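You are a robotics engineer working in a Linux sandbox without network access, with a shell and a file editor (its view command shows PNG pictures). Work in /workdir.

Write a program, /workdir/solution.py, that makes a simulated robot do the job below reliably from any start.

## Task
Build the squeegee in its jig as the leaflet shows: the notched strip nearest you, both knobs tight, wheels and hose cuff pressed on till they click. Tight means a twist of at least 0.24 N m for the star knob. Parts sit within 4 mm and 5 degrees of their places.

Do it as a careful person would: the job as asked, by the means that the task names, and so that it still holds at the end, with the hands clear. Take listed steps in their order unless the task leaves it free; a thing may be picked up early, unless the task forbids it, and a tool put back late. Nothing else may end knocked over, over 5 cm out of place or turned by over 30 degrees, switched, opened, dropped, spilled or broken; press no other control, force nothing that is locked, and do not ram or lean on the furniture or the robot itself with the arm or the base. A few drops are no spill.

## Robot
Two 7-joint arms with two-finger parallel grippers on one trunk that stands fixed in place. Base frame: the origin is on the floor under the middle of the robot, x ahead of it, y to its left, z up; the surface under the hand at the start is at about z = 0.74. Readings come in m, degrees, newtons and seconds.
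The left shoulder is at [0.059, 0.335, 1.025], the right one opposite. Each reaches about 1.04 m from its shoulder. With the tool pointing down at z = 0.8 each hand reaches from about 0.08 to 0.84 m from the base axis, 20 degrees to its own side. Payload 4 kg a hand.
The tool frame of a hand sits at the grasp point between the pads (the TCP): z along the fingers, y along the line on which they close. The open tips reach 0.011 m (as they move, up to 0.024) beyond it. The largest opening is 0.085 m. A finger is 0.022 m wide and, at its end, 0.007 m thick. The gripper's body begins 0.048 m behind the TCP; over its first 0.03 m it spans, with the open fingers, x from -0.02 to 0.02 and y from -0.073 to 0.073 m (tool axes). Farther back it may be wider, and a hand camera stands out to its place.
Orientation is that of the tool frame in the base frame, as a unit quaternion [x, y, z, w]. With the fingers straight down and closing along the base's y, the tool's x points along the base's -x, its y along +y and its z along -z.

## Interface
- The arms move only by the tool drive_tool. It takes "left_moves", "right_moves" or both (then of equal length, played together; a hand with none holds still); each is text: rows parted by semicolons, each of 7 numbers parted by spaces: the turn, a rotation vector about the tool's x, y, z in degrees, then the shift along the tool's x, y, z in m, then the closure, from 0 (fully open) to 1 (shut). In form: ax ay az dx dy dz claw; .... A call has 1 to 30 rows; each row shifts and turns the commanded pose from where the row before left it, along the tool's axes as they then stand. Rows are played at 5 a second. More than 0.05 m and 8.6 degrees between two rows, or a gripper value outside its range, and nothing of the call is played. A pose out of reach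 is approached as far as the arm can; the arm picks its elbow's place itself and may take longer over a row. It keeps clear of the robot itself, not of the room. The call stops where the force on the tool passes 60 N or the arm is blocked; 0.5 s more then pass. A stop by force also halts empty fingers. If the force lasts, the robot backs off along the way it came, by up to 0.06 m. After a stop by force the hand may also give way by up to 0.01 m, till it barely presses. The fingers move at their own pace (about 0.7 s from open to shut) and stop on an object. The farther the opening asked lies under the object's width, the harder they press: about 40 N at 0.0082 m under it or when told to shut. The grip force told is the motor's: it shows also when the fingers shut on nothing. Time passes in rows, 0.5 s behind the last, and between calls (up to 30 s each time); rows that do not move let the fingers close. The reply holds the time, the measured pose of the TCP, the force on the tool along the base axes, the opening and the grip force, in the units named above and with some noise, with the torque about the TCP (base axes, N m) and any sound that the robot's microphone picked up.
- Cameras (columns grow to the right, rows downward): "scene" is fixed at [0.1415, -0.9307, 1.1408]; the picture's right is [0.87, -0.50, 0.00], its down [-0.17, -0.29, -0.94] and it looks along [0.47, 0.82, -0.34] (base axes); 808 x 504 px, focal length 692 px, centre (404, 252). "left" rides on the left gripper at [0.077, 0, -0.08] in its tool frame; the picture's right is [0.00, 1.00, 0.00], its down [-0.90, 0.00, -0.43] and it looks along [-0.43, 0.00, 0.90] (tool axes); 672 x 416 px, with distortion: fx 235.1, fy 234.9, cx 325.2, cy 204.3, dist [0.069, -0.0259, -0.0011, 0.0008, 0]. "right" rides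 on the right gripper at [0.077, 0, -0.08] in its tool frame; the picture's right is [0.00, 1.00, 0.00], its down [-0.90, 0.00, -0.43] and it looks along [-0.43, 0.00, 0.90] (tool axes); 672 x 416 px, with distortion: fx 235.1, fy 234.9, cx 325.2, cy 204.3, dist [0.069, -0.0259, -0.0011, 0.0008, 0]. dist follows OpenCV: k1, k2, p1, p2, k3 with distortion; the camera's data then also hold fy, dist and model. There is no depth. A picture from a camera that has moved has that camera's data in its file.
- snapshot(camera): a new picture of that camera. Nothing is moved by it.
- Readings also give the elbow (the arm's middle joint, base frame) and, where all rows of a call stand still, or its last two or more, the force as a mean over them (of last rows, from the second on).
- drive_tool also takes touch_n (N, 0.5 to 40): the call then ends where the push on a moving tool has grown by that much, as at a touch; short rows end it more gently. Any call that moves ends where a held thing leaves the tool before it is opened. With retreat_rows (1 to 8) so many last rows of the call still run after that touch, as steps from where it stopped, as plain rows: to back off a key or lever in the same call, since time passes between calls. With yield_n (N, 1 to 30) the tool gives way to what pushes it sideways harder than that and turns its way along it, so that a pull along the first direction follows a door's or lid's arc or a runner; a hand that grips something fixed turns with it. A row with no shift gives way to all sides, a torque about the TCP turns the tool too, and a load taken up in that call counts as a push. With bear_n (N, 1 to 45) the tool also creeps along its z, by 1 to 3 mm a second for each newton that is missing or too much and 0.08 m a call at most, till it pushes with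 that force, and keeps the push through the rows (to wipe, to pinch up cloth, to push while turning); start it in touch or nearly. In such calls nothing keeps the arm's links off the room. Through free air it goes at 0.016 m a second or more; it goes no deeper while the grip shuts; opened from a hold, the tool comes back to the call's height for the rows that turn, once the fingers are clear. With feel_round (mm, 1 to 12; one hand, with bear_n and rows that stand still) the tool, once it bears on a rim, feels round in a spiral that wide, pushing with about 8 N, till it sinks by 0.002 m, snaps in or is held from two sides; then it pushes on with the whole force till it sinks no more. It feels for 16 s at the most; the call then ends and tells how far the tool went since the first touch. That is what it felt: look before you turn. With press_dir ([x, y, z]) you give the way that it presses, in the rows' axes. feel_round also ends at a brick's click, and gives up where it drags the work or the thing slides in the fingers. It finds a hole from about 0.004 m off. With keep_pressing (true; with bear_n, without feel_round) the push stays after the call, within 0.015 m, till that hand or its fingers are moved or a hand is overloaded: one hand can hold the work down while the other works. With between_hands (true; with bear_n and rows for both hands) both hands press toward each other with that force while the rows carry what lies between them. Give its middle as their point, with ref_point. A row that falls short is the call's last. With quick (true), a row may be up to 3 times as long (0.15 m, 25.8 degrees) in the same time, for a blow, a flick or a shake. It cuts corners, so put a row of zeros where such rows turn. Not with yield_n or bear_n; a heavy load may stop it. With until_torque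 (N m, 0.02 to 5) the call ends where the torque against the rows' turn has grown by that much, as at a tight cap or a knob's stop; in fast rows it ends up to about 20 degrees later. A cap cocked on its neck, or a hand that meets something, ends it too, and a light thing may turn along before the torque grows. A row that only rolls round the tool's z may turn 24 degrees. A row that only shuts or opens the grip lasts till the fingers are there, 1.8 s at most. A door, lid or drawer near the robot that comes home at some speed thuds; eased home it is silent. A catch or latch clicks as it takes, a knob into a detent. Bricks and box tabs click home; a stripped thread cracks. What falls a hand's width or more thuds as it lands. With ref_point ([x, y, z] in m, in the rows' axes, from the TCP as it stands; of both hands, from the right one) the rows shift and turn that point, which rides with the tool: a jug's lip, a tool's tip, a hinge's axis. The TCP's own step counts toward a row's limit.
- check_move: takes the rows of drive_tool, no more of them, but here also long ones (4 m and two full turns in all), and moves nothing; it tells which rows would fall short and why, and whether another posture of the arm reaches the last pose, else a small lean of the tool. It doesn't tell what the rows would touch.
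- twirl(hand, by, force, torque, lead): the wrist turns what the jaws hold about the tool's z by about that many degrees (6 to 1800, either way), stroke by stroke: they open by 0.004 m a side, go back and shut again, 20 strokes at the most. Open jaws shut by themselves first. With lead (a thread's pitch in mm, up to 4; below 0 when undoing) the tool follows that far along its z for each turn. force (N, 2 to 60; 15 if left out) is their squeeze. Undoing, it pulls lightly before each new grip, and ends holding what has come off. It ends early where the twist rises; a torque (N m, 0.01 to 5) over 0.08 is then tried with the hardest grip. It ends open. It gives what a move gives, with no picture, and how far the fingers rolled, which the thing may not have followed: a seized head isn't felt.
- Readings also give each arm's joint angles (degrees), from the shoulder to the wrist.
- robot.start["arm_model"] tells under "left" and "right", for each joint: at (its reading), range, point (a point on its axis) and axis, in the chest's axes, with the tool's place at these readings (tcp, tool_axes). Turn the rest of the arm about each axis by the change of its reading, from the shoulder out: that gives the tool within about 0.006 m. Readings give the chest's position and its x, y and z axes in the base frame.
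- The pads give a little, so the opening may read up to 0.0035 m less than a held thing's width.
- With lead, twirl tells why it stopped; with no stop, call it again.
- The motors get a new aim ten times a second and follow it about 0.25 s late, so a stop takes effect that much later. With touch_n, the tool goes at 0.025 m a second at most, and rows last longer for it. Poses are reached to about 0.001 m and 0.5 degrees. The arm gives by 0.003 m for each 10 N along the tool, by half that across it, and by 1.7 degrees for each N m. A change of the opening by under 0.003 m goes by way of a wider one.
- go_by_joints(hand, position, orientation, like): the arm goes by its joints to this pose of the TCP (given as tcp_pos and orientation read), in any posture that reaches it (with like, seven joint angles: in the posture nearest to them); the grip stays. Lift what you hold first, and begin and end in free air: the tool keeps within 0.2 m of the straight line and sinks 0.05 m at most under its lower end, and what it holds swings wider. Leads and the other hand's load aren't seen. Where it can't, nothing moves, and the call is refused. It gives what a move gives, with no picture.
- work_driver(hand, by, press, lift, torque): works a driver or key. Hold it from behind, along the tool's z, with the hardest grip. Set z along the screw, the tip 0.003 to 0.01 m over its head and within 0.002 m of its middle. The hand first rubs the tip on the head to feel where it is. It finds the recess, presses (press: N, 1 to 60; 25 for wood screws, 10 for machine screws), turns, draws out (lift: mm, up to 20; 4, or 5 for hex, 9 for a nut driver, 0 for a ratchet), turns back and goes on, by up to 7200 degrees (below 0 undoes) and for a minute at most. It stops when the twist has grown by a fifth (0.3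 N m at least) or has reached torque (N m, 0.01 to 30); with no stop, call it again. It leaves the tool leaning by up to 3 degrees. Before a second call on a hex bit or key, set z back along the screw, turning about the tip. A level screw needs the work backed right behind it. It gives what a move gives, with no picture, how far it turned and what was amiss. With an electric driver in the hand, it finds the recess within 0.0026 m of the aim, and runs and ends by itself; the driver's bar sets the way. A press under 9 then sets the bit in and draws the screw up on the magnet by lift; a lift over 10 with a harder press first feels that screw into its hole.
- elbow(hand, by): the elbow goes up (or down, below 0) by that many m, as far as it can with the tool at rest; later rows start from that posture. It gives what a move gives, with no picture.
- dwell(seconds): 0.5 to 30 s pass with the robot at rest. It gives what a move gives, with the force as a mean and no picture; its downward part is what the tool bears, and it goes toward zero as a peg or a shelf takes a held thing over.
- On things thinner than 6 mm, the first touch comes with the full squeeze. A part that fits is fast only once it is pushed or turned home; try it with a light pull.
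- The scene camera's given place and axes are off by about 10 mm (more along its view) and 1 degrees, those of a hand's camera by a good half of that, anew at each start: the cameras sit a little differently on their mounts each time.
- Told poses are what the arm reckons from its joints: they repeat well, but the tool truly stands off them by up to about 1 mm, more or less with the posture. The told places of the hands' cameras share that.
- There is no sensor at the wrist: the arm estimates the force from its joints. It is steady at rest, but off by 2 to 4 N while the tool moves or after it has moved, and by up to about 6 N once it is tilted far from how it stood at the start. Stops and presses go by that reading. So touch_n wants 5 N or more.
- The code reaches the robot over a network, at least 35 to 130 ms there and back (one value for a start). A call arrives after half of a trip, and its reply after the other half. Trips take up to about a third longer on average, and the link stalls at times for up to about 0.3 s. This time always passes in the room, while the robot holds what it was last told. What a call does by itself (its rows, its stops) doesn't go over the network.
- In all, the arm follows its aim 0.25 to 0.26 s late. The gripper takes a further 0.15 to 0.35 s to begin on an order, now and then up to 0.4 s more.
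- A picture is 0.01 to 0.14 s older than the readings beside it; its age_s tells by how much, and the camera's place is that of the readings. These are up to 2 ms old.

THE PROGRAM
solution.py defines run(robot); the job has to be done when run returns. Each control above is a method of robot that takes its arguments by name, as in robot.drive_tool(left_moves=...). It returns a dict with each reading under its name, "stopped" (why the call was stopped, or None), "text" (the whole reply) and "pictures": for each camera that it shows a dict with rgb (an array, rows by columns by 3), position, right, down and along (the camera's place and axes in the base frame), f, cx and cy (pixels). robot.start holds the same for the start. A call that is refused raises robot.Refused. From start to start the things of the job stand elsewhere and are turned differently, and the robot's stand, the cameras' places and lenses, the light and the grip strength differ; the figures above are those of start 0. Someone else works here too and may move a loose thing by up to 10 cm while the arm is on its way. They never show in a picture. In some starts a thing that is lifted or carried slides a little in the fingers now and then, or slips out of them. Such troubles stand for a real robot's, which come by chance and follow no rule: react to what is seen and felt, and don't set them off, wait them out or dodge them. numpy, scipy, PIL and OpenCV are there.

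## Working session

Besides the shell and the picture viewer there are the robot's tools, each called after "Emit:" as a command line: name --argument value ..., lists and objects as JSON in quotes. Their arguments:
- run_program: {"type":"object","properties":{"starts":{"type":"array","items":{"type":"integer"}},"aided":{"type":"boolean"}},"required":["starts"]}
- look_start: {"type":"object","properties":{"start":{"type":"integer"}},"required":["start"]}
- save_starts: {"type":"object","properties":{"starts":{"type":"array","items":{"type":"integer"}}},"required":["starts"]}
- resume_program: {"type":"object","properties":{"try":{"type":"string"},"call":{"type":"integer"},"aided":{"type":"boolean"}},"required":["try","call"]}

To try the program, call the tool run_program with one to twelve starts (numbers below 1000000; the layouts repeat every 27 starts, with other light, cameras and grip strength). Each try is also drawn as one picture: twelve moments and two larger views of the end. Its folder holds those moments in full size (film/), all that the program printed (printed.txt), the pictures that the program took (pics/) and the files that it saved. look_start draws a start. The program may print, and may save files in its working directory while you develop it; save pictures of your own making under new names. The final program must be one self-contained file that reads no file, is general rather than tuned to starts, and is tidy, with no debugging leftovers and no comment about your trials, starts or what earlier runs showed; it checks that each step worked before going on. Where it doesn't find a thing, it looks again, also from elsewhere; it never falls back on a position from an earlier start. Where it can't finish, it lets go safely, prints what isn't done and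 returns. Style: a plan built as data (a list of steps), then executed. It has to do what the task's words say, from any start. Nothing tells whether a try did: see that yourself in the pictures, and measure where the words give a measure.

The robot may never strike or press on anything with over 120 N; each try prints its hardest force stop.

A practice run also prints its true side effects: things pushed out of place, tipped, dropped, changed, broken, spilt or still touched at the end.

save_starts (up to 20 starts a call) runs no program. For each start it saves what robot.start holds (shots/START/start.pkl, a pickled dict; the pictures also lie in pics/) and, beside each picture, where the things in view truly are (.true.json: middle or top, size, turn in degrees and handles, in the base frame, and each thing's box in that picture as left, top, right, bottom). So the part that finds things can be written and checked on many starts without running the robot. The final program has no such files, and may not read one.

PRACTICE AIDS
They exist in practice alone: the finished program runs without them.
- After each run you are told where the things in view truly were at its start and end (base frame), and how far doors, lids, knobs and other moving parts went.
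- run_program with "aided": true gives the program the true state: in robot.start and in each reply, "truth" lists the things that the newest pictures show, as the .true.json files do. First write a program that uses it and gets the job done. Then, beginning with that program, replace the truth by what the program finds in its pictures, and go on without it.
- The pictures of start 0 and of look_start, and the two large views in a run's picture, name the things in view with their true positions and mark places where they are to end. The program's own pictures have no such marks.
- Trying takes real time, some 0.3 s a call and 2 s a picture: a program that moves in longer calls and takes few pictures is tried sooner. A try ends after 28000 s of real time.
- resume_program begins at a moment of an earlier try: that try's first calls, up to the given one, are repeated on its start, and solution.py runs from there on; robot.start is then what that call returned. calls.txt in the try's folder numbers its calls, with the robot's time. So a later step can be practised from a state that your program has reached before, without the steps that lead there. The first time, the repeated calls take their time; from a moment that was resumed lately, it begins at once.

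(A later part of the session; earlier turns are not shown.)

```bash
cd /workdir && cat src/40_arm.py src/45_grips.py src/50_room.py
```

```text
# ---------------------------------------------------------------- arms

UPPER_ARM, FOREARM, HAND = 0.4208, 0.3143, 0.3095
STRETCH = 0.735
SHUT = 0.0
PLAY = np.array([0.65 * MM] * 3 + [0.32] * 3)


def corner(a, b, opposite):
    """The angle, in radians, between the sides a and b of a triangle."""
    return np.arccos(np.clip((a ** 2 + b ** 2 - opposite ** 2) / (2 * a * b), -1, 1))


class Arm:
    """One arm with its gripper and camera, and the part that it holds."""

    def __init__(self, robot, name):
        self.robot, self.name = robot, name
        self.side = 1 if name == "left" else -1
        self.shoulder = np.array([0.059, 0.335 * self.side, 1.025])
        self.held = self.grip = self.in_hand = None
        self.clicked = False
        self.read(robot.start)
        self.aim, self.opening = self.pose, WIDEST
        self.camera = Camera(self.pose, robot.start["pictures"][name])

    def read(self, reply):
        self.reply = reply
        self.clicked |= "snap" in reply["text"] or "click" in reply["text"]
        self.pose = shift(*reply[self.name + "_tcp_pos"])
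        self.pose[:3, :3] = Rotation.from_quat(reply[self.name + "_orientation"]).as_matrix()
        self.width = reply[self.name + "_gripper_width"]
        if self.held:
            self.held.pose = self.pose @ self.in_hand

    @property
    def hand(self):
        return Thing(self.name + " hand", gripper(self.width), self.pose)

    def hold(self, part, grip):
        self.held, self.grip, self.in_hand, self.clicked = part, grip, inv(grip.pose), False
        self.read(self.reply)

    def bulk(self, poses):
        """Points on the hand and its load at each of the poses."""
        points = gripper(max(self.width, self.opening)).skin
        if self.held:
            points = np.vstack([points, carry(self.in_hand, self.held.shape.skin)])
        return carry(np.array(poses), points)

    def posture(self, poses):
        """For tool poses: wrist roll, heading of the arm, and how awkward they are (inf: out of reach)."""
        x, y, z, position = (np.asarray(poses)[..., :3, i] for i in range(4))
        wrist = position - HAND * z - self.shoulder
        span = norm(wrist, axis=-1)
        heading, rise = np.radians(bearing(wrist)), np.arcsin(wrist[..., 2] / span)
        slope = rise - corner(span, FOREARM, UPPER_ARM)
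        forearm = np.stack([np.cos(slope) * np.cos(heading), np.cos(slope) * np.sin(heading), np.sin(slope)], -1)
        hinge = np.cross(forearm, z)
        roll = np.degrees(np.arctan2((hinge * x).sum(-1), -(hinge * y).sum(-1)))
        bent_down = hinge[..., 1] * np.cos(heading) - hinge[..., 0] * np.sin(heading)
        steepness = np.degrees(rise + corner(span, UPPER_ARM, FOREARM))
        fine = ((norm(wrist[..., :2], axis=-1) > 0.2) & (wrist[..., 0] > 0.08) & (span > 0.27) & (span < STRETCH)
                & (steepness < 80) & (abs(roll) < 162) & (bent_down > 0.15) & (angle_between(forearm, z) < 112))
        strain = (np.interp(span, [0.67, 0.715, STRETCH], [0, 1.5, 4.5]) + np.maximum(abs(roll) - 110, 0) / 50
                  + np.maximum(steepness - 68, 0) / 10)
        return roll, np.degrees(heading), np.where(fine, strain, np.inf)

    def strain(self, *poses):
        """The greatest strain over the poses, or over each set of them."""
        return np.max([self.posture(pose)[2] for pose in poses], 0)

    def lifted(self, pose, height):
        """The pose raised by this height, if any, and drawn in as far as the arm is too short for that."""
        pose = raised(pose, max(height, 0))
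        wrist = pose[:3, 3] - HAND * pose[:3, 2] - self.shoulder
        excess = norm(wrist[:2]) - np.sqrt((STRETCH - MM) ** 2 - wrist[2] ** 2)
        return shift(*-max(excess, 0) * unit(wrist[:2])) @ pose

    def path(self, goals, pace):
        """For each goal the poses, one to a row, that lead on to it; the wrist rolls the way its limits allow."""
        here = tool_coordinates(self.aim)
        forearm = self.pose[:3, 3] - HAND * self.pose[:3, 2] - self.reply[self.name + "_elbow"]
        roll, heading = -self.side * self.reply[self.name + "_joint angles"][6], bearing(forearm)
        legs = []
        for goal in goals:
            there = tool_coordinates(goal)
            new_roll, new_heading, _ = self.posture(goal)
            twist = new_roll - roll + wrap(new_heading - heading)
            there[3] = here[3] + twist + wrap(there[3] - here[3] - twist)
            change = there - here
            rows = int(max(norm(change[:3]) / pace, (abs(change[3]) + norm(change[4:])) / 8.0)) + 1
            steps = (here + change * row / rows for row in range(1, rows + 1))
            legs.append([tool_pose(step[:3], step[3], step[4:]) for step in steps])
            here, roll, heading = there, new_roll, new_heading
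        return legs

    def play(self, poses, pressing=False, **guards):
        """Drives through the poses. Gives what stopped the arm, or None."""
        claw = np.clip(1 - self.opening / WIDEST, 0, 1)
        for first in range(0, len(poses), 30):
            rows = []
            for pose in poses[first:first + 30]:
                step = inv(self.aim) @ pose
                rows.append(" ".join("%.5f" % n for n in (*rotation_vector(step), *step[:3, 3], claw)))
                self.aim = pose
            self.read(self.robot.drive_tool(**{self.name + "_moves": "; ".join(rows)}, **guards))
            stopped = "out of reach" if "out of reach" in self.reply["text"] else self.reply["stopped"]
            if stopped or "bear_n" in guards:
                self.aim = self.pose
                break
        miss = offset(self.aim, self.pose)
        if not pressing:
            self.aim = nudged(self.aim, miss * (abs(miss) > PLAY))
        if self.held and self.opening == SHUT and self.width < max(self.grip.width - 6 * MM, MM):
            part, self.held = self.held, None
            raise Trouble(f"the {part.name} slipped out of the fingers")
        return stopped

    def go(self, *goals, pace=0.04, **guards):
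        return self.play(sum(self.path(goals, pace), []), **guards)

    def reach(self, *goals, pace=0.04, **guards):
        """Goes through the goals, and has to arrive."""
        stopped = self.go(*goals, pace=pace, **guards)
        miss = offset(goals[-1], self.pose)
        if norm(miss[:3]) > 6 * MM or norm(miss[3:]) > 3:
            raise Trouble(f"the {self.name} hand did not arrive: {stopped or 'out of reach'}")

    def settle(self, goal):
        """Goes to a near goal as exactly as the arm can."""
        for _ in range(3):
            self.reach(goal, pace=0.005, touch_n=12)
            if (abs(offset(goal, self.pose)) <= PLAY).all():
                return

    def go_by_joints(self, goal, joints):
        orientation = Rotation.from_matrix(goal[:3, :3]).as_quat()
        self.read(self.robot.go_by_joints(hand=self.name, position=goal[:3, 3].tolist(),
                                          orientation=orientation.tolist(), like=joints))
        self.aim = self.pose

    def set_fingers(self, opening):
        self.opening = opening
        self.play([self.aim], pressing=True)

    def let_go(self):
        """Opens the fingers a little and draws the hand back."""
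        self.held = None
        self.set_fingers(min(self.grip.width + 10 * MM, WIDEST))
        for back, pace in ((0.02, 0.005), (0.04, 0.02)):
            self.reach(self.lifted(self.aim @ shift(z=-back), 0), pace=pace)


# ---------------------------------------------------------------- grips

# The tool's pose in the part's frame, the width between the pads, how poor a grip it is, and whether
# the part can be put in its place with it.
Grip = namedtuple("Grip", "pose width cost final")


def pinches(places, width, twists=(0, 180), leans=(0, 12, 24, 36), final=True):
    """Upright and leaning grips of this width in mm, with the fingertips at the places, given as (pose, cost)."""
    grips = []
    for (place, cost), twist, lean in product(places, twists, sorted({*leans, *np.negative(leans)})):
        toward_corner = 11 * MM * np.clip(lean / 45, -1, 1)
        rise = (11 * MM - abs(toward_corner)) * np.sin(np.radians(abs(lean)))
        pose = place @ tool_pose(rise * UP, twist, (0, lean)) @ shift(toward_corner, 0, -fingertip(width * MM))
        grips.append(Grip(pose, width * MM, cost + abs(lean) / 10, final and lean == 0))
    return grips


ALL_ROUND, STEEP, OVER = range(0, 360, 20), (36, 54), turn(y=180)
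LOBES = [turn(z=72 * lobe) for lobe in range(5)]
STRIP_GRIPS = (
    pinches([(on_arc(x, 0, 35.8), abs(x) / 16) for x in (0, -30, 30, -60, 60)], 9.1)
    + pinches([(on_arc(x, 0, 28), abs(x) / 40) for x in (0, -40, 40, -80, 80)], 9.1, final=False)
    + pinches([(on_arc(x * e, 0, 21.5) @ turn(x=90 * side) @ shift(z=-depth * MM), abs(x - 65) / 20 + 4 / depth)
               for x in (45, 65, 85, 105) for e in ENDS for side in ENDS for depth in (2, 4, 8)], 43, final=False)
    + pinches([(on_arc(x, 0, 20) @ OVER, 0) for x in (-60, 60)], 3.4, final=False))
GRIPS = {
    FRAME: pinches([(on_arc(x, 0, 2), abs(x) / 5) for x in (0, -20, 20)], 52.4),
    COVER: pinches([(on_arc(x, 0, 2.5), abs(x) / 10) for x in (0, -25, 25)], 52.4),
    NOTCHED: STRIP_GRIPS,
    PLAIN: STRIP_GRIPS,
    KNOB: (pinches([(lobe @ shift(1.55 * MM, 0, 9 * MM), 0) for lobe in LOBES], 31.5, (90, 270))
           + pinches([(lobe @ place, 0) for lobe in LOBES for place in (
               shift(5.3 * MM, 0, 9 * MM), shift(5.3 * MM, 0, 20.8 * MM) @ OVER)], 33, leans=STEEP)),
    WHEEL: pinches([(shift(z=2.2 * MM), 0)], 44.1, ALL_ROUND, (0, 12, 24, *STEEP)),
    CUFF: (pinches([(shift(z=24 * MM), 0)], 32.9, ALL_ROUND)
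           + pinches([(shift(z=3 * MM), 0), (shift(z=15 * MM) @ OVER, 0)], 40.8, ALL_ROUND, STEEP)),
}

# How a part can be set down on the table besides upright.
ON_ITS_SIDE = {**dict.fromkeys(STRIPS, LYING), KNOB: [shift(z=14.4 * MM) @ turn(y=-90) @ lobe for lobe in LOBES],
               CUFF: [shift(z=20.4 * MM) @ turn(y=90) @ turn(z=twist) for twist in ALL_ROUND]}


def rest_with(shape, grip):
    """The pose in which this grip can set the part down, upright if possible, and how much is then left to do."""
    for i, rest in enumerate(UPRIGHT + ON_ITS_SIDE.get(shape, [])):
        camera_side, closing, fingers = (rest @ grip.pose)[2, :3]
        if camera_side > -0.62 and abs(closing) < 0.15 and fingers < -0.5:
            return rest, min(i, 1)
    return None, 2


# ---------------------------------------------------------------- moving among the things

TABLE_TOP = Thing("table", Shape(Box((0, 1500), both(1500), (-100, 0))), shift(z=TABLE))
PART_HEIGHT = Thing("height of the loose parts", TABLE_TOP.shape, shift(z=TABLE + 0.035))
TRUNK = Thing("trunk", Shape(Box((-200, 170), both(350), (0, 1600))), np.eye(4))
PARKED_JOINTS = [-22, 20, 0, 92, 0, 68, 92]
BERTH = 0.08


class Room:
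    """The arms and what is known of the things. A thing that has not been found has no pose."""

    def __init__(self, robot):
        self.robot = robot
        self.arms = [Arm(robot, "left"), Arm(robot, "right")]
        self.things = {name: Thing(name, shape) for name, shape in THINGS.items()}
        self.built, self.chart = [], None
        self.scans = self.setbacks = 0

    @property
    def scene(self):
        return [thing for thing in self.things.values() if thing.pose is not None]

    @property
    def loose(self):
        return [thing for thing in self.things.values() if thing.shape in GRIPS and thing not in self.built]

    def other(self, arm):
        return self.arms[arm is self.arms[0]]

    def around(self, part):
        """All that stands still, but for this part."""
        return [thing for thing in (TABLE_TOP, TRUNK, *self.scene) if thing is not part]

    def berth(self, points):
        """How far the points keep from the leaflet, which is tall and may have been moved; BERTH is enough."""
        leaflet = self.things["leaflet"]
        return BERTH if leaflet.pose is None else leaflet.distance(points, BERTH).min()

    def doubts(self, shape):
        """Random costs that grow with each setback, so that what failed is not simply done again."""
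        return np.random.default_rng(self.setbacks).random(shape) * 0.5 * self.setbacks


def clashes(points, things, margin):
    """The things that the points come nearer to than the margin."""
    return [thing for thing in things if thing.distance(points, abs(margin) + MM).min() < margin]


def route(room, arm, goal):
    """The lowest free way to the goal, or None: a pose to rise to, and the poses from there to one over the goal."""
    start, partner, close_shave = arm.aim, room.other(arm), None
    levels = np.arange(min(start[2, 3], goal[2, 3]), 1.11, 0.025)
    for (inward, share), level in product([(0, 0), *product((0.06, 0.14, -0.08, 0.22), (0.5, 0, 1))], levels):
        up, over = (arm.lifted(pose, level - pose[2, 3]) for pose in (start, goal))
        middle = up[:3, 3] * (1 - share) + over[:3, 3] * share - [inward, 0, 0]
        across = [shift(*middle - pose[:3, 3]) @ pose for pose in (up, over) if inward] + [over]
        legs = arm.path([up, *across, goal], 0.015)
        in_reach = np.isfinite(arm.strain(sum(legs, [])))
        if not in_reach[np.argmax(in_reach):].all():
            continue
        bulk = arm.bulk([up] + sum(legs[1:-1], []))
        if (not clashes(bulk, [PART_HEIGHT, *room.around(arm.held)], 0.015)
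                and not clashes(arm.bulk(sum(legs, [])), [partner.hand], 0.012)):
            if room.berth(bulk) > room.berth(bulk[[0, -1]]) - 0.02:
                return up, across
            close_shave = close_shave or (up, across)
    return close_shave


def travel(room, arm, goals):
    """Takes the hand and its load through free air to the first of the goals that it can get to. Gives that goal."""
    for goal in islice(goals, 12):
        if way := route(room, arm, goal):
            break
    else:
        raise Trouble(f"there is no free way for the {arm.name} hand")
    up, across = way
    rise = up[2, 3] - arm.aim[2, 3]
    if rise > MM and arm.held:
        arm.reach(arm.lifted(arm.aim, min(rise, 0.03)), pace=0.006)
    if up[2, 3] > arm.aim[2, 3] + 2 * MM:
        arm.reach(up, pace=0.02)
    for pose in across:
        arm.reach(pose, pace=0.03 if arm.held else 0.04)
    if goal[2, 3] < across[-1][2, 3] - MM:
        arm.reach(goal, pace=0.005, touch_n=12)
    return goal


def park(room, arm):
    """Takes the empty hand to its own side, well over the table, and the arm into its usual posture."""
    place = tool_pose((0.46, 0.5 * arm.side, 1.0), 110 * arm.side)
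    if norm(arm.pose[:3, 3] - place[:3, 3]) > 0.01:
        try:
            travel(room, arm, [place])
        except Trouble:
            arm.reach(arm.lifted(arm.aim, 0.97 - arm.aim[2, 3]), pace=0.005, touch_n=12)
            arm.go_by_joints(place, PARKED_JOINTS)
    if abs(np.subtract(arm.reply[arm.name + "_joint angles"], PARKED_JOINTS)).max() > 100:
        arm.go_by_joints(place, PARKED_JOINTS)


# ---------------------------------------------------------------- looking

def stance(twist, lean, ahead, aside, distance):
    """The tool pose from which the camera has the origin at this distance and these angles off the tool's z."""
    tool = tool_pose((0, 0, 0), twist, (0, lean))
    ray = unit(np.array([-np.tan(np.radians(ahead)), np.tan(np.radians(aside)), 1]))
    return shift(*-carry(tool, [0.077, 0, -0.08] + distance * ray)) @ tool


STANCES = np.array([stance(*values) for values in product(
    range(0, 360, 20), (0, 20, 40), (-5, 15), (-30, 0, 30), (0.17, 0.21, 0.26, 0.32))])
STATIONS = [(0.62, 0.54, 90), (0.56, 0.36, 90), (0.54, 0.16, 90), (0.50, -0.02, 90),
            (0.62, 0.30, 180), (0.60, 0.40, 270), (0.56, 0.16, 250)]


def snapshot(room, arm):
    picture = room.robot.snapshot(camera=arm.name)["pictures"][arm.name]
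    return View(picture, arm.camera, arm.width, [room.other(arm).hand])


def viewpoints(room, arm, points, earlier):
    """Free tool poses that show the points large and whole, and not as the earlier views did, the best first."""
    centre, partner = points.mean(0), room.other(arm)
    poses = shift(*centre) @ STANCES
    eyes = poses @ arm.camera.mount
    sight = eyes[:, :3, 3] - centre
    shown = sample(arm.camera.mask(WIDEST), arm.camera.project(carry(inv(eyes), points)), cv2.INTER_NEAREST) > 0
    way = norm(poses[:, :3, 3] - arm.pose[:3, 3], axis=1) + angle_between(poses[:, :3, 0], arm.pose[:3, 0]) / 900
    worth = 1 / norm(sight, axis=1) / (1 + arm.strain(poses, raised(poses, 0.03)) / 4 + way / 2)
    worth /= 1 + room.doubts(len(poses)) / 8
    for back, apart in ((0, 0), (HAND, 0.15)):
        worth *= arm.side * (poses @ shift(z=-back) - partner.pose @ shift(z=-back))[:, 1, 3] > apart
    for view in earlier:
        worth *= np.minimum(angle_between(sight, view.pose[:3, 3] - centre) / 50, 1)
    queue = sorted((-hope, False, i) for i, hope in enumerate(worth * shown.mean(1) ** 2) if hope > 0)
    while queue:
        _, proven, i = heapq.heappop(queue)
        hand = carry(poses[i], gripper(WIDEST).skin)
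        if proven:
            yield poses[i]
        elif not clashes(hand, room.around(None), 0.025) and not clashes(hand, [partner.hand], 0.04):
            lines = sight_lines(points, eyes[i, :3, 3])[:, RAY > 0.015]
            hidden = np.any([(thing.distance(lines, MM) < 0).any(1) for thing in (partner.hand, *room.scene)], 0)
            share = (shown[i] & ~hidden).mean() * room.berth(hand) / BERTH
            heapq.heappush(queue, (-worth[i] * share ** 2, True, i))


def look(room, arm, points, count=1, earlier=()):
    """Takes the hand to so many places from which its camera shows the points well, and gives its views."""
    arm.opening, views = WIDEST, []
    for _ in range(count):
        travel(room, arm, viewpoints(room, arm, points, [*earlier, *views]))
        views.append(snapshot(room, arm))
    return views


def outline(thing):
    """A few points along a thing's edges."""
    points = thing.shape.edges[0]
    return carry(thing.pose, points[np.linspace(0, len(points) - 1, 40).astype(int)])


def inspect(room, part):
    """Two close views of the part, taken by the nearer hand."""
    arm = min(room.arms, key=lambda arm: norm(arm.shoulder - part.middle))
    park(room, room.other(arm))
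    return look(room, arm, outline(part), 2)


def locate(room, part):
    """Measures a loose part where it was last seen."""
    if part.pose is None:
        raise Trouble(f"the {part.name} was not found")
    level = part.shape not in STRIPS and abs(part.pose[2, 3] - TABLE) < 0.5 * MM and part.pose[2, 2] > 0.9999
    freedom = slack((3, 3, 0.5), (0.3, 0.3, 4)) if level else slack((3, 3, 2), (3, 2, 3))
    if not best_fit(inspect(room, part), part, [(part.pose, freedom)], room.scene):
        raise Trouble(f"the {part.name} is not where it was")
    part.pose = raised(part.pose, max(TABLE - carry(part.pose, part.shape.skin)[:, 2].min(), 0))


def scan(room):
    """Views of the whole table from both hands, from other places each time."""
    drift = 0.03 * np.array([-abs(np.sin(2 * room.scans)), np.sin(room.scans), 0])
    room.scans += 1
    views = []
    for arm in room.arms:
        park(room, arm)
    for arm in room.arms:
        arm.opening = WIDEST
        for x, y, twist in STATIONS:
            station = tool_pose([x, y * arm.side, 1.07] + drift, twist * arm.side)
            if route(room, arm, station):
                travel(room, arm, [station])
                views.append(snapshot(room, arm))
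        park(room, arm)
    return views


def take_stock(room, views):
    """Finds the loose parts and what stands about in the views, and in a new scan if a part is missing."""
    room.chart = Chart(views)
    for thing in room.things.values():
        if thing.shape in FURNISHINGS:
            pattern, within = FURNISHINGS[thing.shape]
            for score, pose in room.chart.search(pattern, 1):
                thing.pose = pose @ within if score > 0.3 else thing.pose
    last_seen = [(part.shape, part.pose) for part in room.loose if part.pose is not None]
    for part in room.loose:
        part.pose = None
    for again in (False, True):
        missing = [part for part in room.loose if part.pose is None]
        chart = Chart(scan(room)) if again and missing else room.chart
        for part in missing:
            find(part, chart, room.scene, [pose for shape, pose in last_seen if shape is part.shape])
    room.chart.vacate(set(room.loose) & set(room.scene))


def survey(room):
    """Finds the jig and the parts, and learns from the largest of them how the cameras truly sit on the hands."""
    views, cameras = scan(room), [arm.camera for arm in room.arms]
    for camera in cameras:
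        balance_colours(camera, [view for view in views if view.camera is camera])
    chart, jig = Chart(views), room.things["jig"]
    for thing in (room.things[name] for name in ("jig", "frame", "cover")):
        thing.pose = next((pose for _, pose in chart.search(LOOKS[thing.shape][0][0], 1)), None)
    marks = {thing: ON_TABLE for thing in room.scene if thing.shape in (JIG, FRAME, COVER)}
    if fit(views, marks, room.scene, (20, 20, 15, 15, 10, 10, 7, 5, 3, 2), cameras).get(jig, 0) < 0.5:
        raise Trouble("the jig was not found")
    take_stock(room, views)
    close_views = []
    for arm in room.arms:
        close_views += look(room, arm, outline(jig), 3)
        park(room, arm)
    fit(views + close_views, {thing: ON_TABLE for thing in marks if thing in room.scene}, room.scene, (3, 2, 1), cameras)
```

```bash
cd /workdir && cat src/60_handling.py src/70_job.py
```

```text
# ---------------------------------------------------------------- picking up and setting down

APPROACH = 0.06
DETOUR = 6


def onward_strain(arm, grips, goals):
    """For each grip, the least strain with which the arm brings the part to one of the goals."""
    tools = np.array(goals)[:, None] @ np.array([grip.pose for grip in grips])
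    return np.where([grip.final for grip in grips], arm.strain(tools).min(0), np.inf)


def choose_grip(room, part, goals, movable):
    """The best way to take the part: arm, grip, opening, and which of the movable things have to go first."""
    grips = GRIPS[part.shape]
    takes = part.pose @ np.array([grip.pose for grip in grips])
    costs = np.array([arm.strain(takes, takes @ shift(z=-APPROACH), raised(takes, 0.06))
                      + np.minimum(onward_strain(arm, grips, goals), DETOUR) for arm in room.arms])
    costs += [grip.cost + 2 * DETOUR * rest_with(part.shape, grip)[1] for grip in grips] + room.doubts(costs.shape)
    costs = np.where(takes[:, 2, 2] < -0.45, costs + 4 * abs(takes[:, 2, 1]), np.inf)
    best, choice = np.inf, None
    for side, i in zip(*np.unravel_index(np.argsort(costs, None), costs.shape)):
        if costs[side, i] >= best:
            break
        way_in = np.array([takes[i] @ shift(z=-back) for back in spaced(0, APPROACH, 0.012)])
        for gap, margin, risk in ((6, 6, 0), (5, 2.5, 0.5), (3, 1.2, 2)):
            opening = grips[i].width + 2 * gap * MM
            if clashes(carry(takes[i], np.vstack([gripper(grips[i].width).skin, gripper(opening).skin])), [TABLE_TOP], 0):
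                continue
            blockers = clashes(carry(way_in, gripper(opening).skin), set(room.scene) - {part}, margin * MM)
            cost = costs[side, i] + risk + DETOUR * len(blockers)
            if cost < best and set(blockers) <= set(movable):
                best, choice = cost, (room.arms[side], grips[i], opening, blockers)
    if choice is None:
        raise Trouble(f"there is no way to grip the {part.name}")
    return choice


def close_on(room, arm, part, grip, freedom, views=()):
    """From just before the part: checks where it is, goes in and shuts the fingers on it."""
    view, before, expected = snapshot(room, arm), arm.aim, part.pose
    if fit([view, *views], {part: freedom}, room.scene, exact=view)[part] < AGREED:
        part.pose = expected
        raise Trouble(f"the {part.name} is not where it was")
    goal = part.pose @ grip.pose
    arm.settle(goal @ shift(z=-0.035))
    arm.go(goal, pace=0.004, touch_n=9)
    if norm(arm.pose[:3, 3] - goal[:3, 3]) < 2.5 * MM:
        opening = arm.opening
        arm.set_fingers(SHUT)
        if abs(arm.width - grip.width) < 3 * MM:
            return arm.hold(part, grip)
        arm.set_fingers(opening)
    arm.go(before, pace=0.01)
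    raise Trouble(f"the fingers did not get round the {part.name}")


def take(room, part, goals, movable):
    """Grips the part, if possible so that it can be brought to one of the goals. Gives the arm."""
    locate(room, part)
    arm, grip, opening, blockers = choose_grip(room, part, goals, movable)
    if blockers:
        for blocker in blockers:
            put_aside(room, blocker)
        return take(room, part, goals, [])
    park(room, room.other(arm))
    arm.opening = opening
    travel(room, arm, [part.pose @ grip.pose @ shift(z=-APPROACH)])
    close_on(room, arm, part, grip, slack((2, 2, 0.7), (0.5, 0.5, 2)))
    return arm


def free_spots(room, arm, goals):
    """Tool poses that set the held part on bare table, the nearest first; from there it has to get on to a goal."""
    part = arm.held
    rest, to_do = rest_with(part.shape, arm.grip)
    if rest is None:
        return
    places = grid(spaced(0.3, 0.75, 0.025), spaced(-0.6, 0.6, 0.025), [TABLE])
    places = places[room.chart.at(0, "bare", places) > 0.5]
    spots = np.array([turn(z=twist) @ rest for twist in range(0, 360, 20)])
    spots = np.concatenate([shift(*place) @ spots for place in places])
    tools = spots @ inv(arm.in_hand)
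    costs = (arm.strain(tools, raised(tools, 0.08)) + 4 * norm(spots[:, :3, 3] - part.pose[:3, 3], axis=1)
             + angle_between(spots[:, :3, 0], part.pose[:3, 0]) / 180 + room.doubts(len(spots)))
    if goals is not None and not to_do:
        grips = [grip for grip in GRIPS[part.shape] if grip.final]
        costs += np.min([helper.strain(spots @ grip.pose, raised(spots @ grip.pose, 0.1)) + strain + grip.cost
                         for helper in room.arms for grip, strain in zip(grips, onward_strain(helper, grips, goals))], 0)
    others = [thing for thing in room.scene if thing is not part]
    rim = part.shape.skin[::len(part.shape.skin) // 60]
    for i in np.argsort(costs)[:np.isfinite(costs).sum()]:
        body, bulk = carry(spots[i], rim), arm.bulk(tools[i:i + 1])
        if (room.chart.at(0, "bare", body[:, None] + ring(30)[::4]).mean() > 0.9 and not clashes(body, others, 0.035)
                and not clashes(bulk, others, 0.012) and not clashes(bulk, [TABLE_TOP], -4 * MM)
                and room.berth(bulk) > 0.06):
            yield tools[i]


def set_down(room, arm, goals=None):
    """Sets the held part down on a free spot."""
    over = travel(room, arm, (raised(tool, 0.05) for tool in free_spots(room, arm, goals)))
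    arm.go(raised(over, -0.03), pace=0.005, touch_n=7)
    arm.go(raised(over, -0.0515), pace=0.002, touch_n=7, pressing=True)
    if over[2, 3] - arm.pose[2, 3] < 0.042:
        raise Trouble(f"something is in the way under the {arm.held.name}")
    arm.let_go()


def put_aside(room, part):
    set_down(room, take(room, part, [part.pose], []))


def hand_over(room, giver, goals):
    """Has the other hand take a strip by its bead. Gives that arm."""
    part, taker = giver.held, room.other(giver)
    grips = [grip for grip in GRIPS[part.shape] if grip.final]
    meetings = np.array([shift(x, y, 0.92) @ turn(z=twist) @ turn(x=tilt) for x, y, twist, tilt in product(
        (0.45, 0.53, 0.6), (-0.1, 0, 0.1), range(0, 360, 15), (-90, -55, -45, -35, 35, 45, 55, 90))])
    gives, takes = meetings @ inv(giver.in_hand), meetings[:, None] @ np.array([grip.pose for grip in grips])
    costs = (giver.strain(gives, gives @ shift(z=-APPROACH))[:, None] + taker.strain(takes, takes @ shift(z=-APPROACH))
             + np.minimum(onward_strain(taker, grips, goals), DETOUR) + [grip.cost for grip in grips]
             + 10 * (gives[:, None, 2, 2] - takes[..., 2, 2]) ** 2 + room.doubts(takes.shape[:2]))
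    giver_hand = Thing("hand", gripper(WIDEST), inv(giver.in_hand))
    costs[:, [bool(clashes(carry(grip.pose, gripper(0.025).skin), [giver_hand], 0.02)) for grip in grips]] = np.inf
    for m, g in zip(*np.unravel_index(np.argsort(costs, None)[:np.isfinite(costs).sum()], costs.shape)):
        bulk = np.vstack([giver.bulk(gives[m:m + 1])[0], carry(takes[m, g], gripper(0.025).skin)])
        if not clashes(bulk, room.around(part), 0.03) and room.berth(bulk) > 0.06 and route(room, giver, gives[m]):
            break
    else:
        raise Trouble(f"the hands find no place to pass the {part.name}")
    travel(room, giver, [gives[m]])
    side_views = look(room, taker, outline(part))
    measure_held(room, giver, side_views, slack((5, 3, 1), (4, 1, 5)))
    taker.opening = grips[g].width + 16 * MM
    travel(room, taker, [part.pose @ grips[g].pose @ shift(z=-APPROACH)])
    close_on(room, taker, part, grips[g], slack((2, 2, 1), (2, 1, 2)), side_views)
    giver.let_go()
    park(room, giver)
    return taker


def measure_held(room, arm, views, freedom, base=None):
    """Measures how the part sits in the fingers, in these views and the hand's own, and where its base is."""
    part, views, expected = arm.held, [snapshot(room, arm), *views], arm.held.pose
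    slacks = {part: freedom, room.things["jig"]: FIXED}
    for swing in (0, 4, -4, 9, -9, 15, -15, 25, -25):
        part.pose = arm.pose @ shift(z=0.02) @ turn(y=swing) @ shift(z=-0.02) @ arm.in_hand
        if fit(views, slacks, room.scene, (12, 8, 5, 3, 1.5, 1))[part] > AGREED + 0.05:
            if base in room.built:
                fit(views, {**slacks, base: slack((0.5, 0.5, 0), (0, 0, 0.15))}, room.scene, (3, 1.5, 1))
            arm.in_hand = inv(arm.pose) @ part.pose
            return
    part.pose = expected
    raise Trouble(f"the {part.name} has shifted in the fingers")


def fetch(room, part, goals):
    """Gets the part into a hand that can bring it to one of the goals, by way of the table if need be."""
    for _ in range(5):
        arm = take(room, part, goals, [other for other in room.loose if other is not part])
        if part.shape in STRIPS and rest_with(part.shape, arm.grip)[1]:
            arm = hand_over(room, arm, goals)
        if np.isfinite(onward_strain(arm, [arm.grip], goals)[0]):
            return arm
        set_down(room, arm, goals)
    raise Trouble(f"no hand can bring the {part.name} to its place")


# ---------------------------------------------------------------- putting parts in their places

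# A part, what it goes on, its pose there, from what height over that it is lowered, and what joins the two.
Joint = namedtuple("Joint", "part base seat height join")

ROOM_FOR_THE_WORK = Shape(Box(both(207), both(32), (0, 28)), Box(both(207), both(48), (28, 120)), bent=True)
PROBES = [np.eye(4), np.eye(4), *(shift(0, MM * s) for s in ENDS), *(shift(1.2 * MM * s) for s in ENDS),
          *(turn(z=0.4 * s) for s in ENDS)]


def clear_jig(room, spared):
    """Puts aside the loose parts that lie where the squeegee is to be built, but for the spared one."""
    work = Thing("work", ROOM_FOR_THE_WORK, room.things["jig"].pose)
    for part in sorted(set(room.loose) & set(room.scene) - {spared}, key=lambda part: -part.middle[2]):
        if clashes(carry(part.pose, part.shape.skin), [work], 0):
            put_aside(room, part)


def lower(arm, tool, force):
    """Goes down to the tool pose or till the part bears. Gives the height that is left."""
    arm.go(raised(tool, -1.5 * MM), pace=0.002, touch_n=force, pressing=True)
    return arm.pose[2, 3] - tool[2, 3]


def lay(room, arm, tool):
    """Lowers the part straight into its place."""
    return lower(arm, tool, 9) < 2.5 * MM


# How a strip goes in: the depth of its leading end, how far that keeps from the slot's end and how far it is
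# swung aside, in mm, and the strip's slant.
DIPS = [(-4, 3, 0, 4), (-1, 3, 2.5, 4), (1.5, 3, -2.5, 4), (4, 3, 2.5, 4), (6, 3, -2, 4), (8, 2, 1.5, 4),
        (10, 0, -1.2, 4), *((depth, 0, 1.2 * (-1) ** (depth // 2), 4) for depth in range(12, 28, 2)), (27, 0, 0, 0)]


def slot(room, arm, tool):
    """Dips one end of a strip into its slot and sinks the rest in after it, swaying it so that it finds the way."""
    def dips(end):
        return [tool @ arm.in_hand @ on_arc(-inset * end, aside, 35 - depth) @ shift(0.15 * end) @ turn(y=slant * end)
                @ shift(-0.15 * end) @ inv(arm.in_hand) for depth, inset, aside, slant in DIPS]

    seen_end = np.sign((room.other(arm).shoulder - arm.shoulder) @ arm.held.pose[:3, 0])
    first, *steps = dips(seen_end if np.isfinite(arm.strain(*dips(seen_end))) else -seen_end)
    arm.settle(first)
    return not arm.go(*steps, pace=0.002, touch_n=12, pressing=True) and lay(room, arm, tool)


def thread(arm, tool, force, leeway):
    """Lowers the part over its pin, and feels for the way if it bears on the tip. Tells whether it is down."""
    if lower(arm, tool, force) > leeway:
        arm.play([arm.aim] * 3, bear_n=force, feel_round=4)
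        lower(arm, raised(arm.pose, tool[2, 3] - arm.pose[2, 3]), force)
    return arm.pose[2, 3] - tool[2, 3] < leeway


def click(room, arm, tool):
    """Presses the part on till it clicks."""
    if thread(arm, tool, 10, 6 * MM):
        arm.play([arm.aim] * 6, bear_n=8 if arm.clicked else 18)
    return arm.clicked and arm.pose[2, 3] - tool[2, 3] < 3 * MM


def screw(room, arm, tool):
    """Sets the knob on its stud and turns it tight."""
    started = raised(tool, 6 * MM)
    if arm.pose[2, 3] > started[2, 3] + 2 * MM and not thread(arm, started, 7, 1.7 * MM):
        return False
    park(room, room.other(arm))
    knob, arm.held = arm.held, None
    for _ in range(6):
        arm.read(room.robot.twirl(hand=arm.name, by=1800, force=15, torque=0.4, lead=1.0))
        arm.aim, arm.opening = arm.pose, arm.width
        if "rose to the torque asked for" in arm.reply["text"]:
            knob.pose = tool @ arm.in_hand
            return True
    arm.let_go()
    raise Trouble(f"the {knob.name} does not get tight")


def choose_seat(room, arm, base, seats, height):
    """Of the held part's poses on its base, the one that the hand reaches best and has room at."""
    tools = base.pose @ np.array(seats) @ inv(arm.in_hand)
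    costs = arm.strain(raised(tools, height)) + angle_between(tools[:, :3, 0], arm.pose[:3, 0]) / 400
    fingers = gripper(arm.grip.width + 10 * MM).skin
    others = [thing for thing in room.scene if thing is not arm.held]
    for margin in (5, 3, 1):
        for i in np.argsort(costs)[:np.isfinite(costs).sum()]:
            if not clashes(carry(raised(tools[i], 3 * MM), fingers), others, margin * MM):
                return seats[i]
    raise Trouble(f"the hand has no room to put the {arm.held.name} in")


def line_up(room, arm, base, seat, side_views):
    """Measures the held part and its base, which has some play in the jig. Gives the tool pose that seats the part."""
    part = arm.held
    freedom = slack((2, 2, 2), (3, 3, 1)) if part.shape in ROUND else slack((4, 1, 3), (1, 4, 0.6))
    measure_held(room, arm, side_views, freedom, base)
    if part.shape not in ROUND or angle_between(part.pose[:3, 2], UP) > 6:
        return base.pose @ seat @ inv(arm.in_hand)
    return shift(*carry(base.pose @ seat, 8 * MM * UP) - carry(part.pose, 8 * MM * UP)) @ arm.pose


def bring_in(room, arm, joint, seat):
    """Carries the held part over its seat and joins it there, while the other hand looks on."""
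    part, base, helper = arm.held, room.things[joint.base], room.other(arm)
    travel(room, arm, [arm.lifted(base.pose @ seat @ inv(arm.in_hand), joint.height + 0.015)])
    nearby = carry(base.pose, base.shape.edges[0])
    nearby = nearby[norm(nearby - part.middle, axis=1) < norm(np.ptp(part.shape.bounds, axis=0)) / 2 + 0.06]
    points = np.vstack([outline(part), nearby[::len(nearby) // 15 + 1]])
    side_views = look(room, helper, points, earlier=[snapshot(room, arm)])
    for probe in PROBES:
        tool = line_up(room, arm, base, seat @ probe, side_views)
        arm.settle(raised(tool, joint.height))
        if joint.join(room, arm, tool):
            return
        arm.reach(arm.lifted(arm.aim, tool[2, 3] + joint.height + 0.01 - arm.aim[2, 3]), pace=0.005)
        side_views = [snapshot(room, helper)]
    raise Trouble(f"the {part.name} does not go in")


def misfit(part, seat):
    """How far the worst point of the part lies from where it would in this seat: sideways, and in height."""
    points = np.outer([0, 0.02], UP) if part.shape in ROUND else part.shape.skin
    miss = carry(part.pose, points) - carry(seat, points)
    return norm(miss[:, :2], axis=1).max(), abs(miss[:, 2]).max()


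def sits(part, seat, height=3 * MM):
    return part.pose is not None and np.less(misfit(part, seat), (5 * MM, height)).all()


def put_in(room, joint):
    """Fetches a part and joins it to its base. One that is on its pin already is not lifted if it can be helped."""
    part, base = room.things[joint.part], room.things[joint.base]
    seats = [joint.seat @ turn(z=twist) for twist in range(0, 360, 18 if part.shape in ROUND else 360)]
    clear_jig(room, part)
    arm, seat = fetch(room, part, raised(base.pose @ np.array(seats), joint.height)), base.pose @ joint.seat
    on_its_pin = part.shape in ROUND and sits(part, seat, 10 * MM)
    if not (on_its_pin and joint.join(room, arm, raised(arm.pose, seat[2, 3] - part.pose[2, 3]))):
        bring_in(room, arm, joint, choose_seat(room, arm, base, seats, joint.height))
    arm.let_go()


def install(room, joint):
    """Puts a part in its place and checks that it sits there. What has been fastened is only checked again."""
    part, base = room.things[joint.part], room.things[joint.base]
    if part in room.loose and (part.shape in ROUND or not sits(part, base.pose @ joint.seat)):
        put_in(room, joint)
        room.built += [part] * (part.shape in ROUND)
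    freedom, seat = slack(3, (3, 3, 15) if part.shape in ROUND else (3, 2, 2)), base.pose @ joint.seat
    seen = best_fit(inspect(room, part), part, [(part.pose, freedom)], room.scene, 0.45, [room.things["jig"]])
    if not (seen and sits(part, seat)):
        raise Trouble(f"the {part.name} does not sit in its place")
    off = inv(seat) @ part.pose
    part.pose = seat @ shift(*off[:2, 3]) @ turn(z=bearing(off[:3, 0]))
    room.built += [part] * (part in room.loose)


def withdraw(room):
    """Sets down what is still held and takes both hands clear of the table."""
    for arm in sorted(room.arms, key=lambda arm: arm.held is not None):
        if arm.held:
            try:
                set_down(room, arm)
            except Trouble:
                if arm.held and room.setbacks < 3:
                    raise
        if arm.held:
            arm.go(raised(arm.aim, TABLE - arm.aim[2, 3]), pace=0.004, touch_n=7, pressing=True)
            arm.let_go()
        park(room, arm)


# ---------------------------------------------------------------- the job

THINGS = {"jig": JIG, "leaflet": LEAFLET, "rack": RACK, "frame": FRAME, "cover": COVER,
          "notched strip": NOTCHED, "plain strip": PLAIN, "cuff": CUFF,
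          "first knob": KNOB, "second knob": KNOB, "first wheel": WHEEL, "second wheel": WHEEL}

PLAN = [
    ("find the jig and the parts", survey),
    ("lay the frame into the jig", install, Joint("frame", "jig", shift(z=32 * MM), 0.012, lay)),
    ("put the notched strip into the near slot", install,
     Joint("notched strip", "frame", shift(0, -SLOT * MM, -23 * MM), 0.045, slot)),
    ("put the plain strip into the far slot", install,
     Joint("plain strip", "frame", shift(0, SLOT * MM, -23 * MM), 0.045, slot)),
    ("lay the cover on", install, Joint("cover", "frame", shift(z=12 * MM), 0.030, lay)),
    ("screw the first knob tight", install, Joint("first knob", "cover", on_arc(STUD, 0, 15), 0.014, screw)),
    ("screw the second knob tight", install, Joint("second knob", "cover", on_arc(-STUD, 0, 15), 0.014, screw)),
    ("press the first wheel on", install, Joint("first wheel", "frame", on_arc(PIN, 0, 13), 0.025, click)),
    ("press the second wheel on", install, Joint("second wheel", "frame", on_arc(-PIN, 0, 13), 0.025, click)),
    ("press the hose cuff on", install, Joint("cuff", "cover", shift(z=15 * MM), 0.021, click)),
    ("take the hands clear", withdraw),
]
TRIES = 8


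def carry_out(room, words, action, *arguments):
    """Does one step. If it goes wrong, frees the hands, looks over the table and tries again. Tells if it worked."""
    for room.setbacks in range(TRIES):
        try:
            if room.setbacks and action is install:
                withdraw(room)
                take_stock(room, scan(room))
            action(room, *arguments)
            return True
        except (Trouble, room.robot.Refused) as trouble:
            print(f"Trying to {words}: {trouble}.")
    return False


def run(robot):
    room = Room(robot)
    for done, step in enumerate(PLAN):
        if not carry_out(room, *step):
            carry_out(room, *PLAN[-1])
            print("Not done: " + "; ".join(words for words, *_ in PLAN[done:-1]) + ".")
            return
    print("The squeegee is built.")
```

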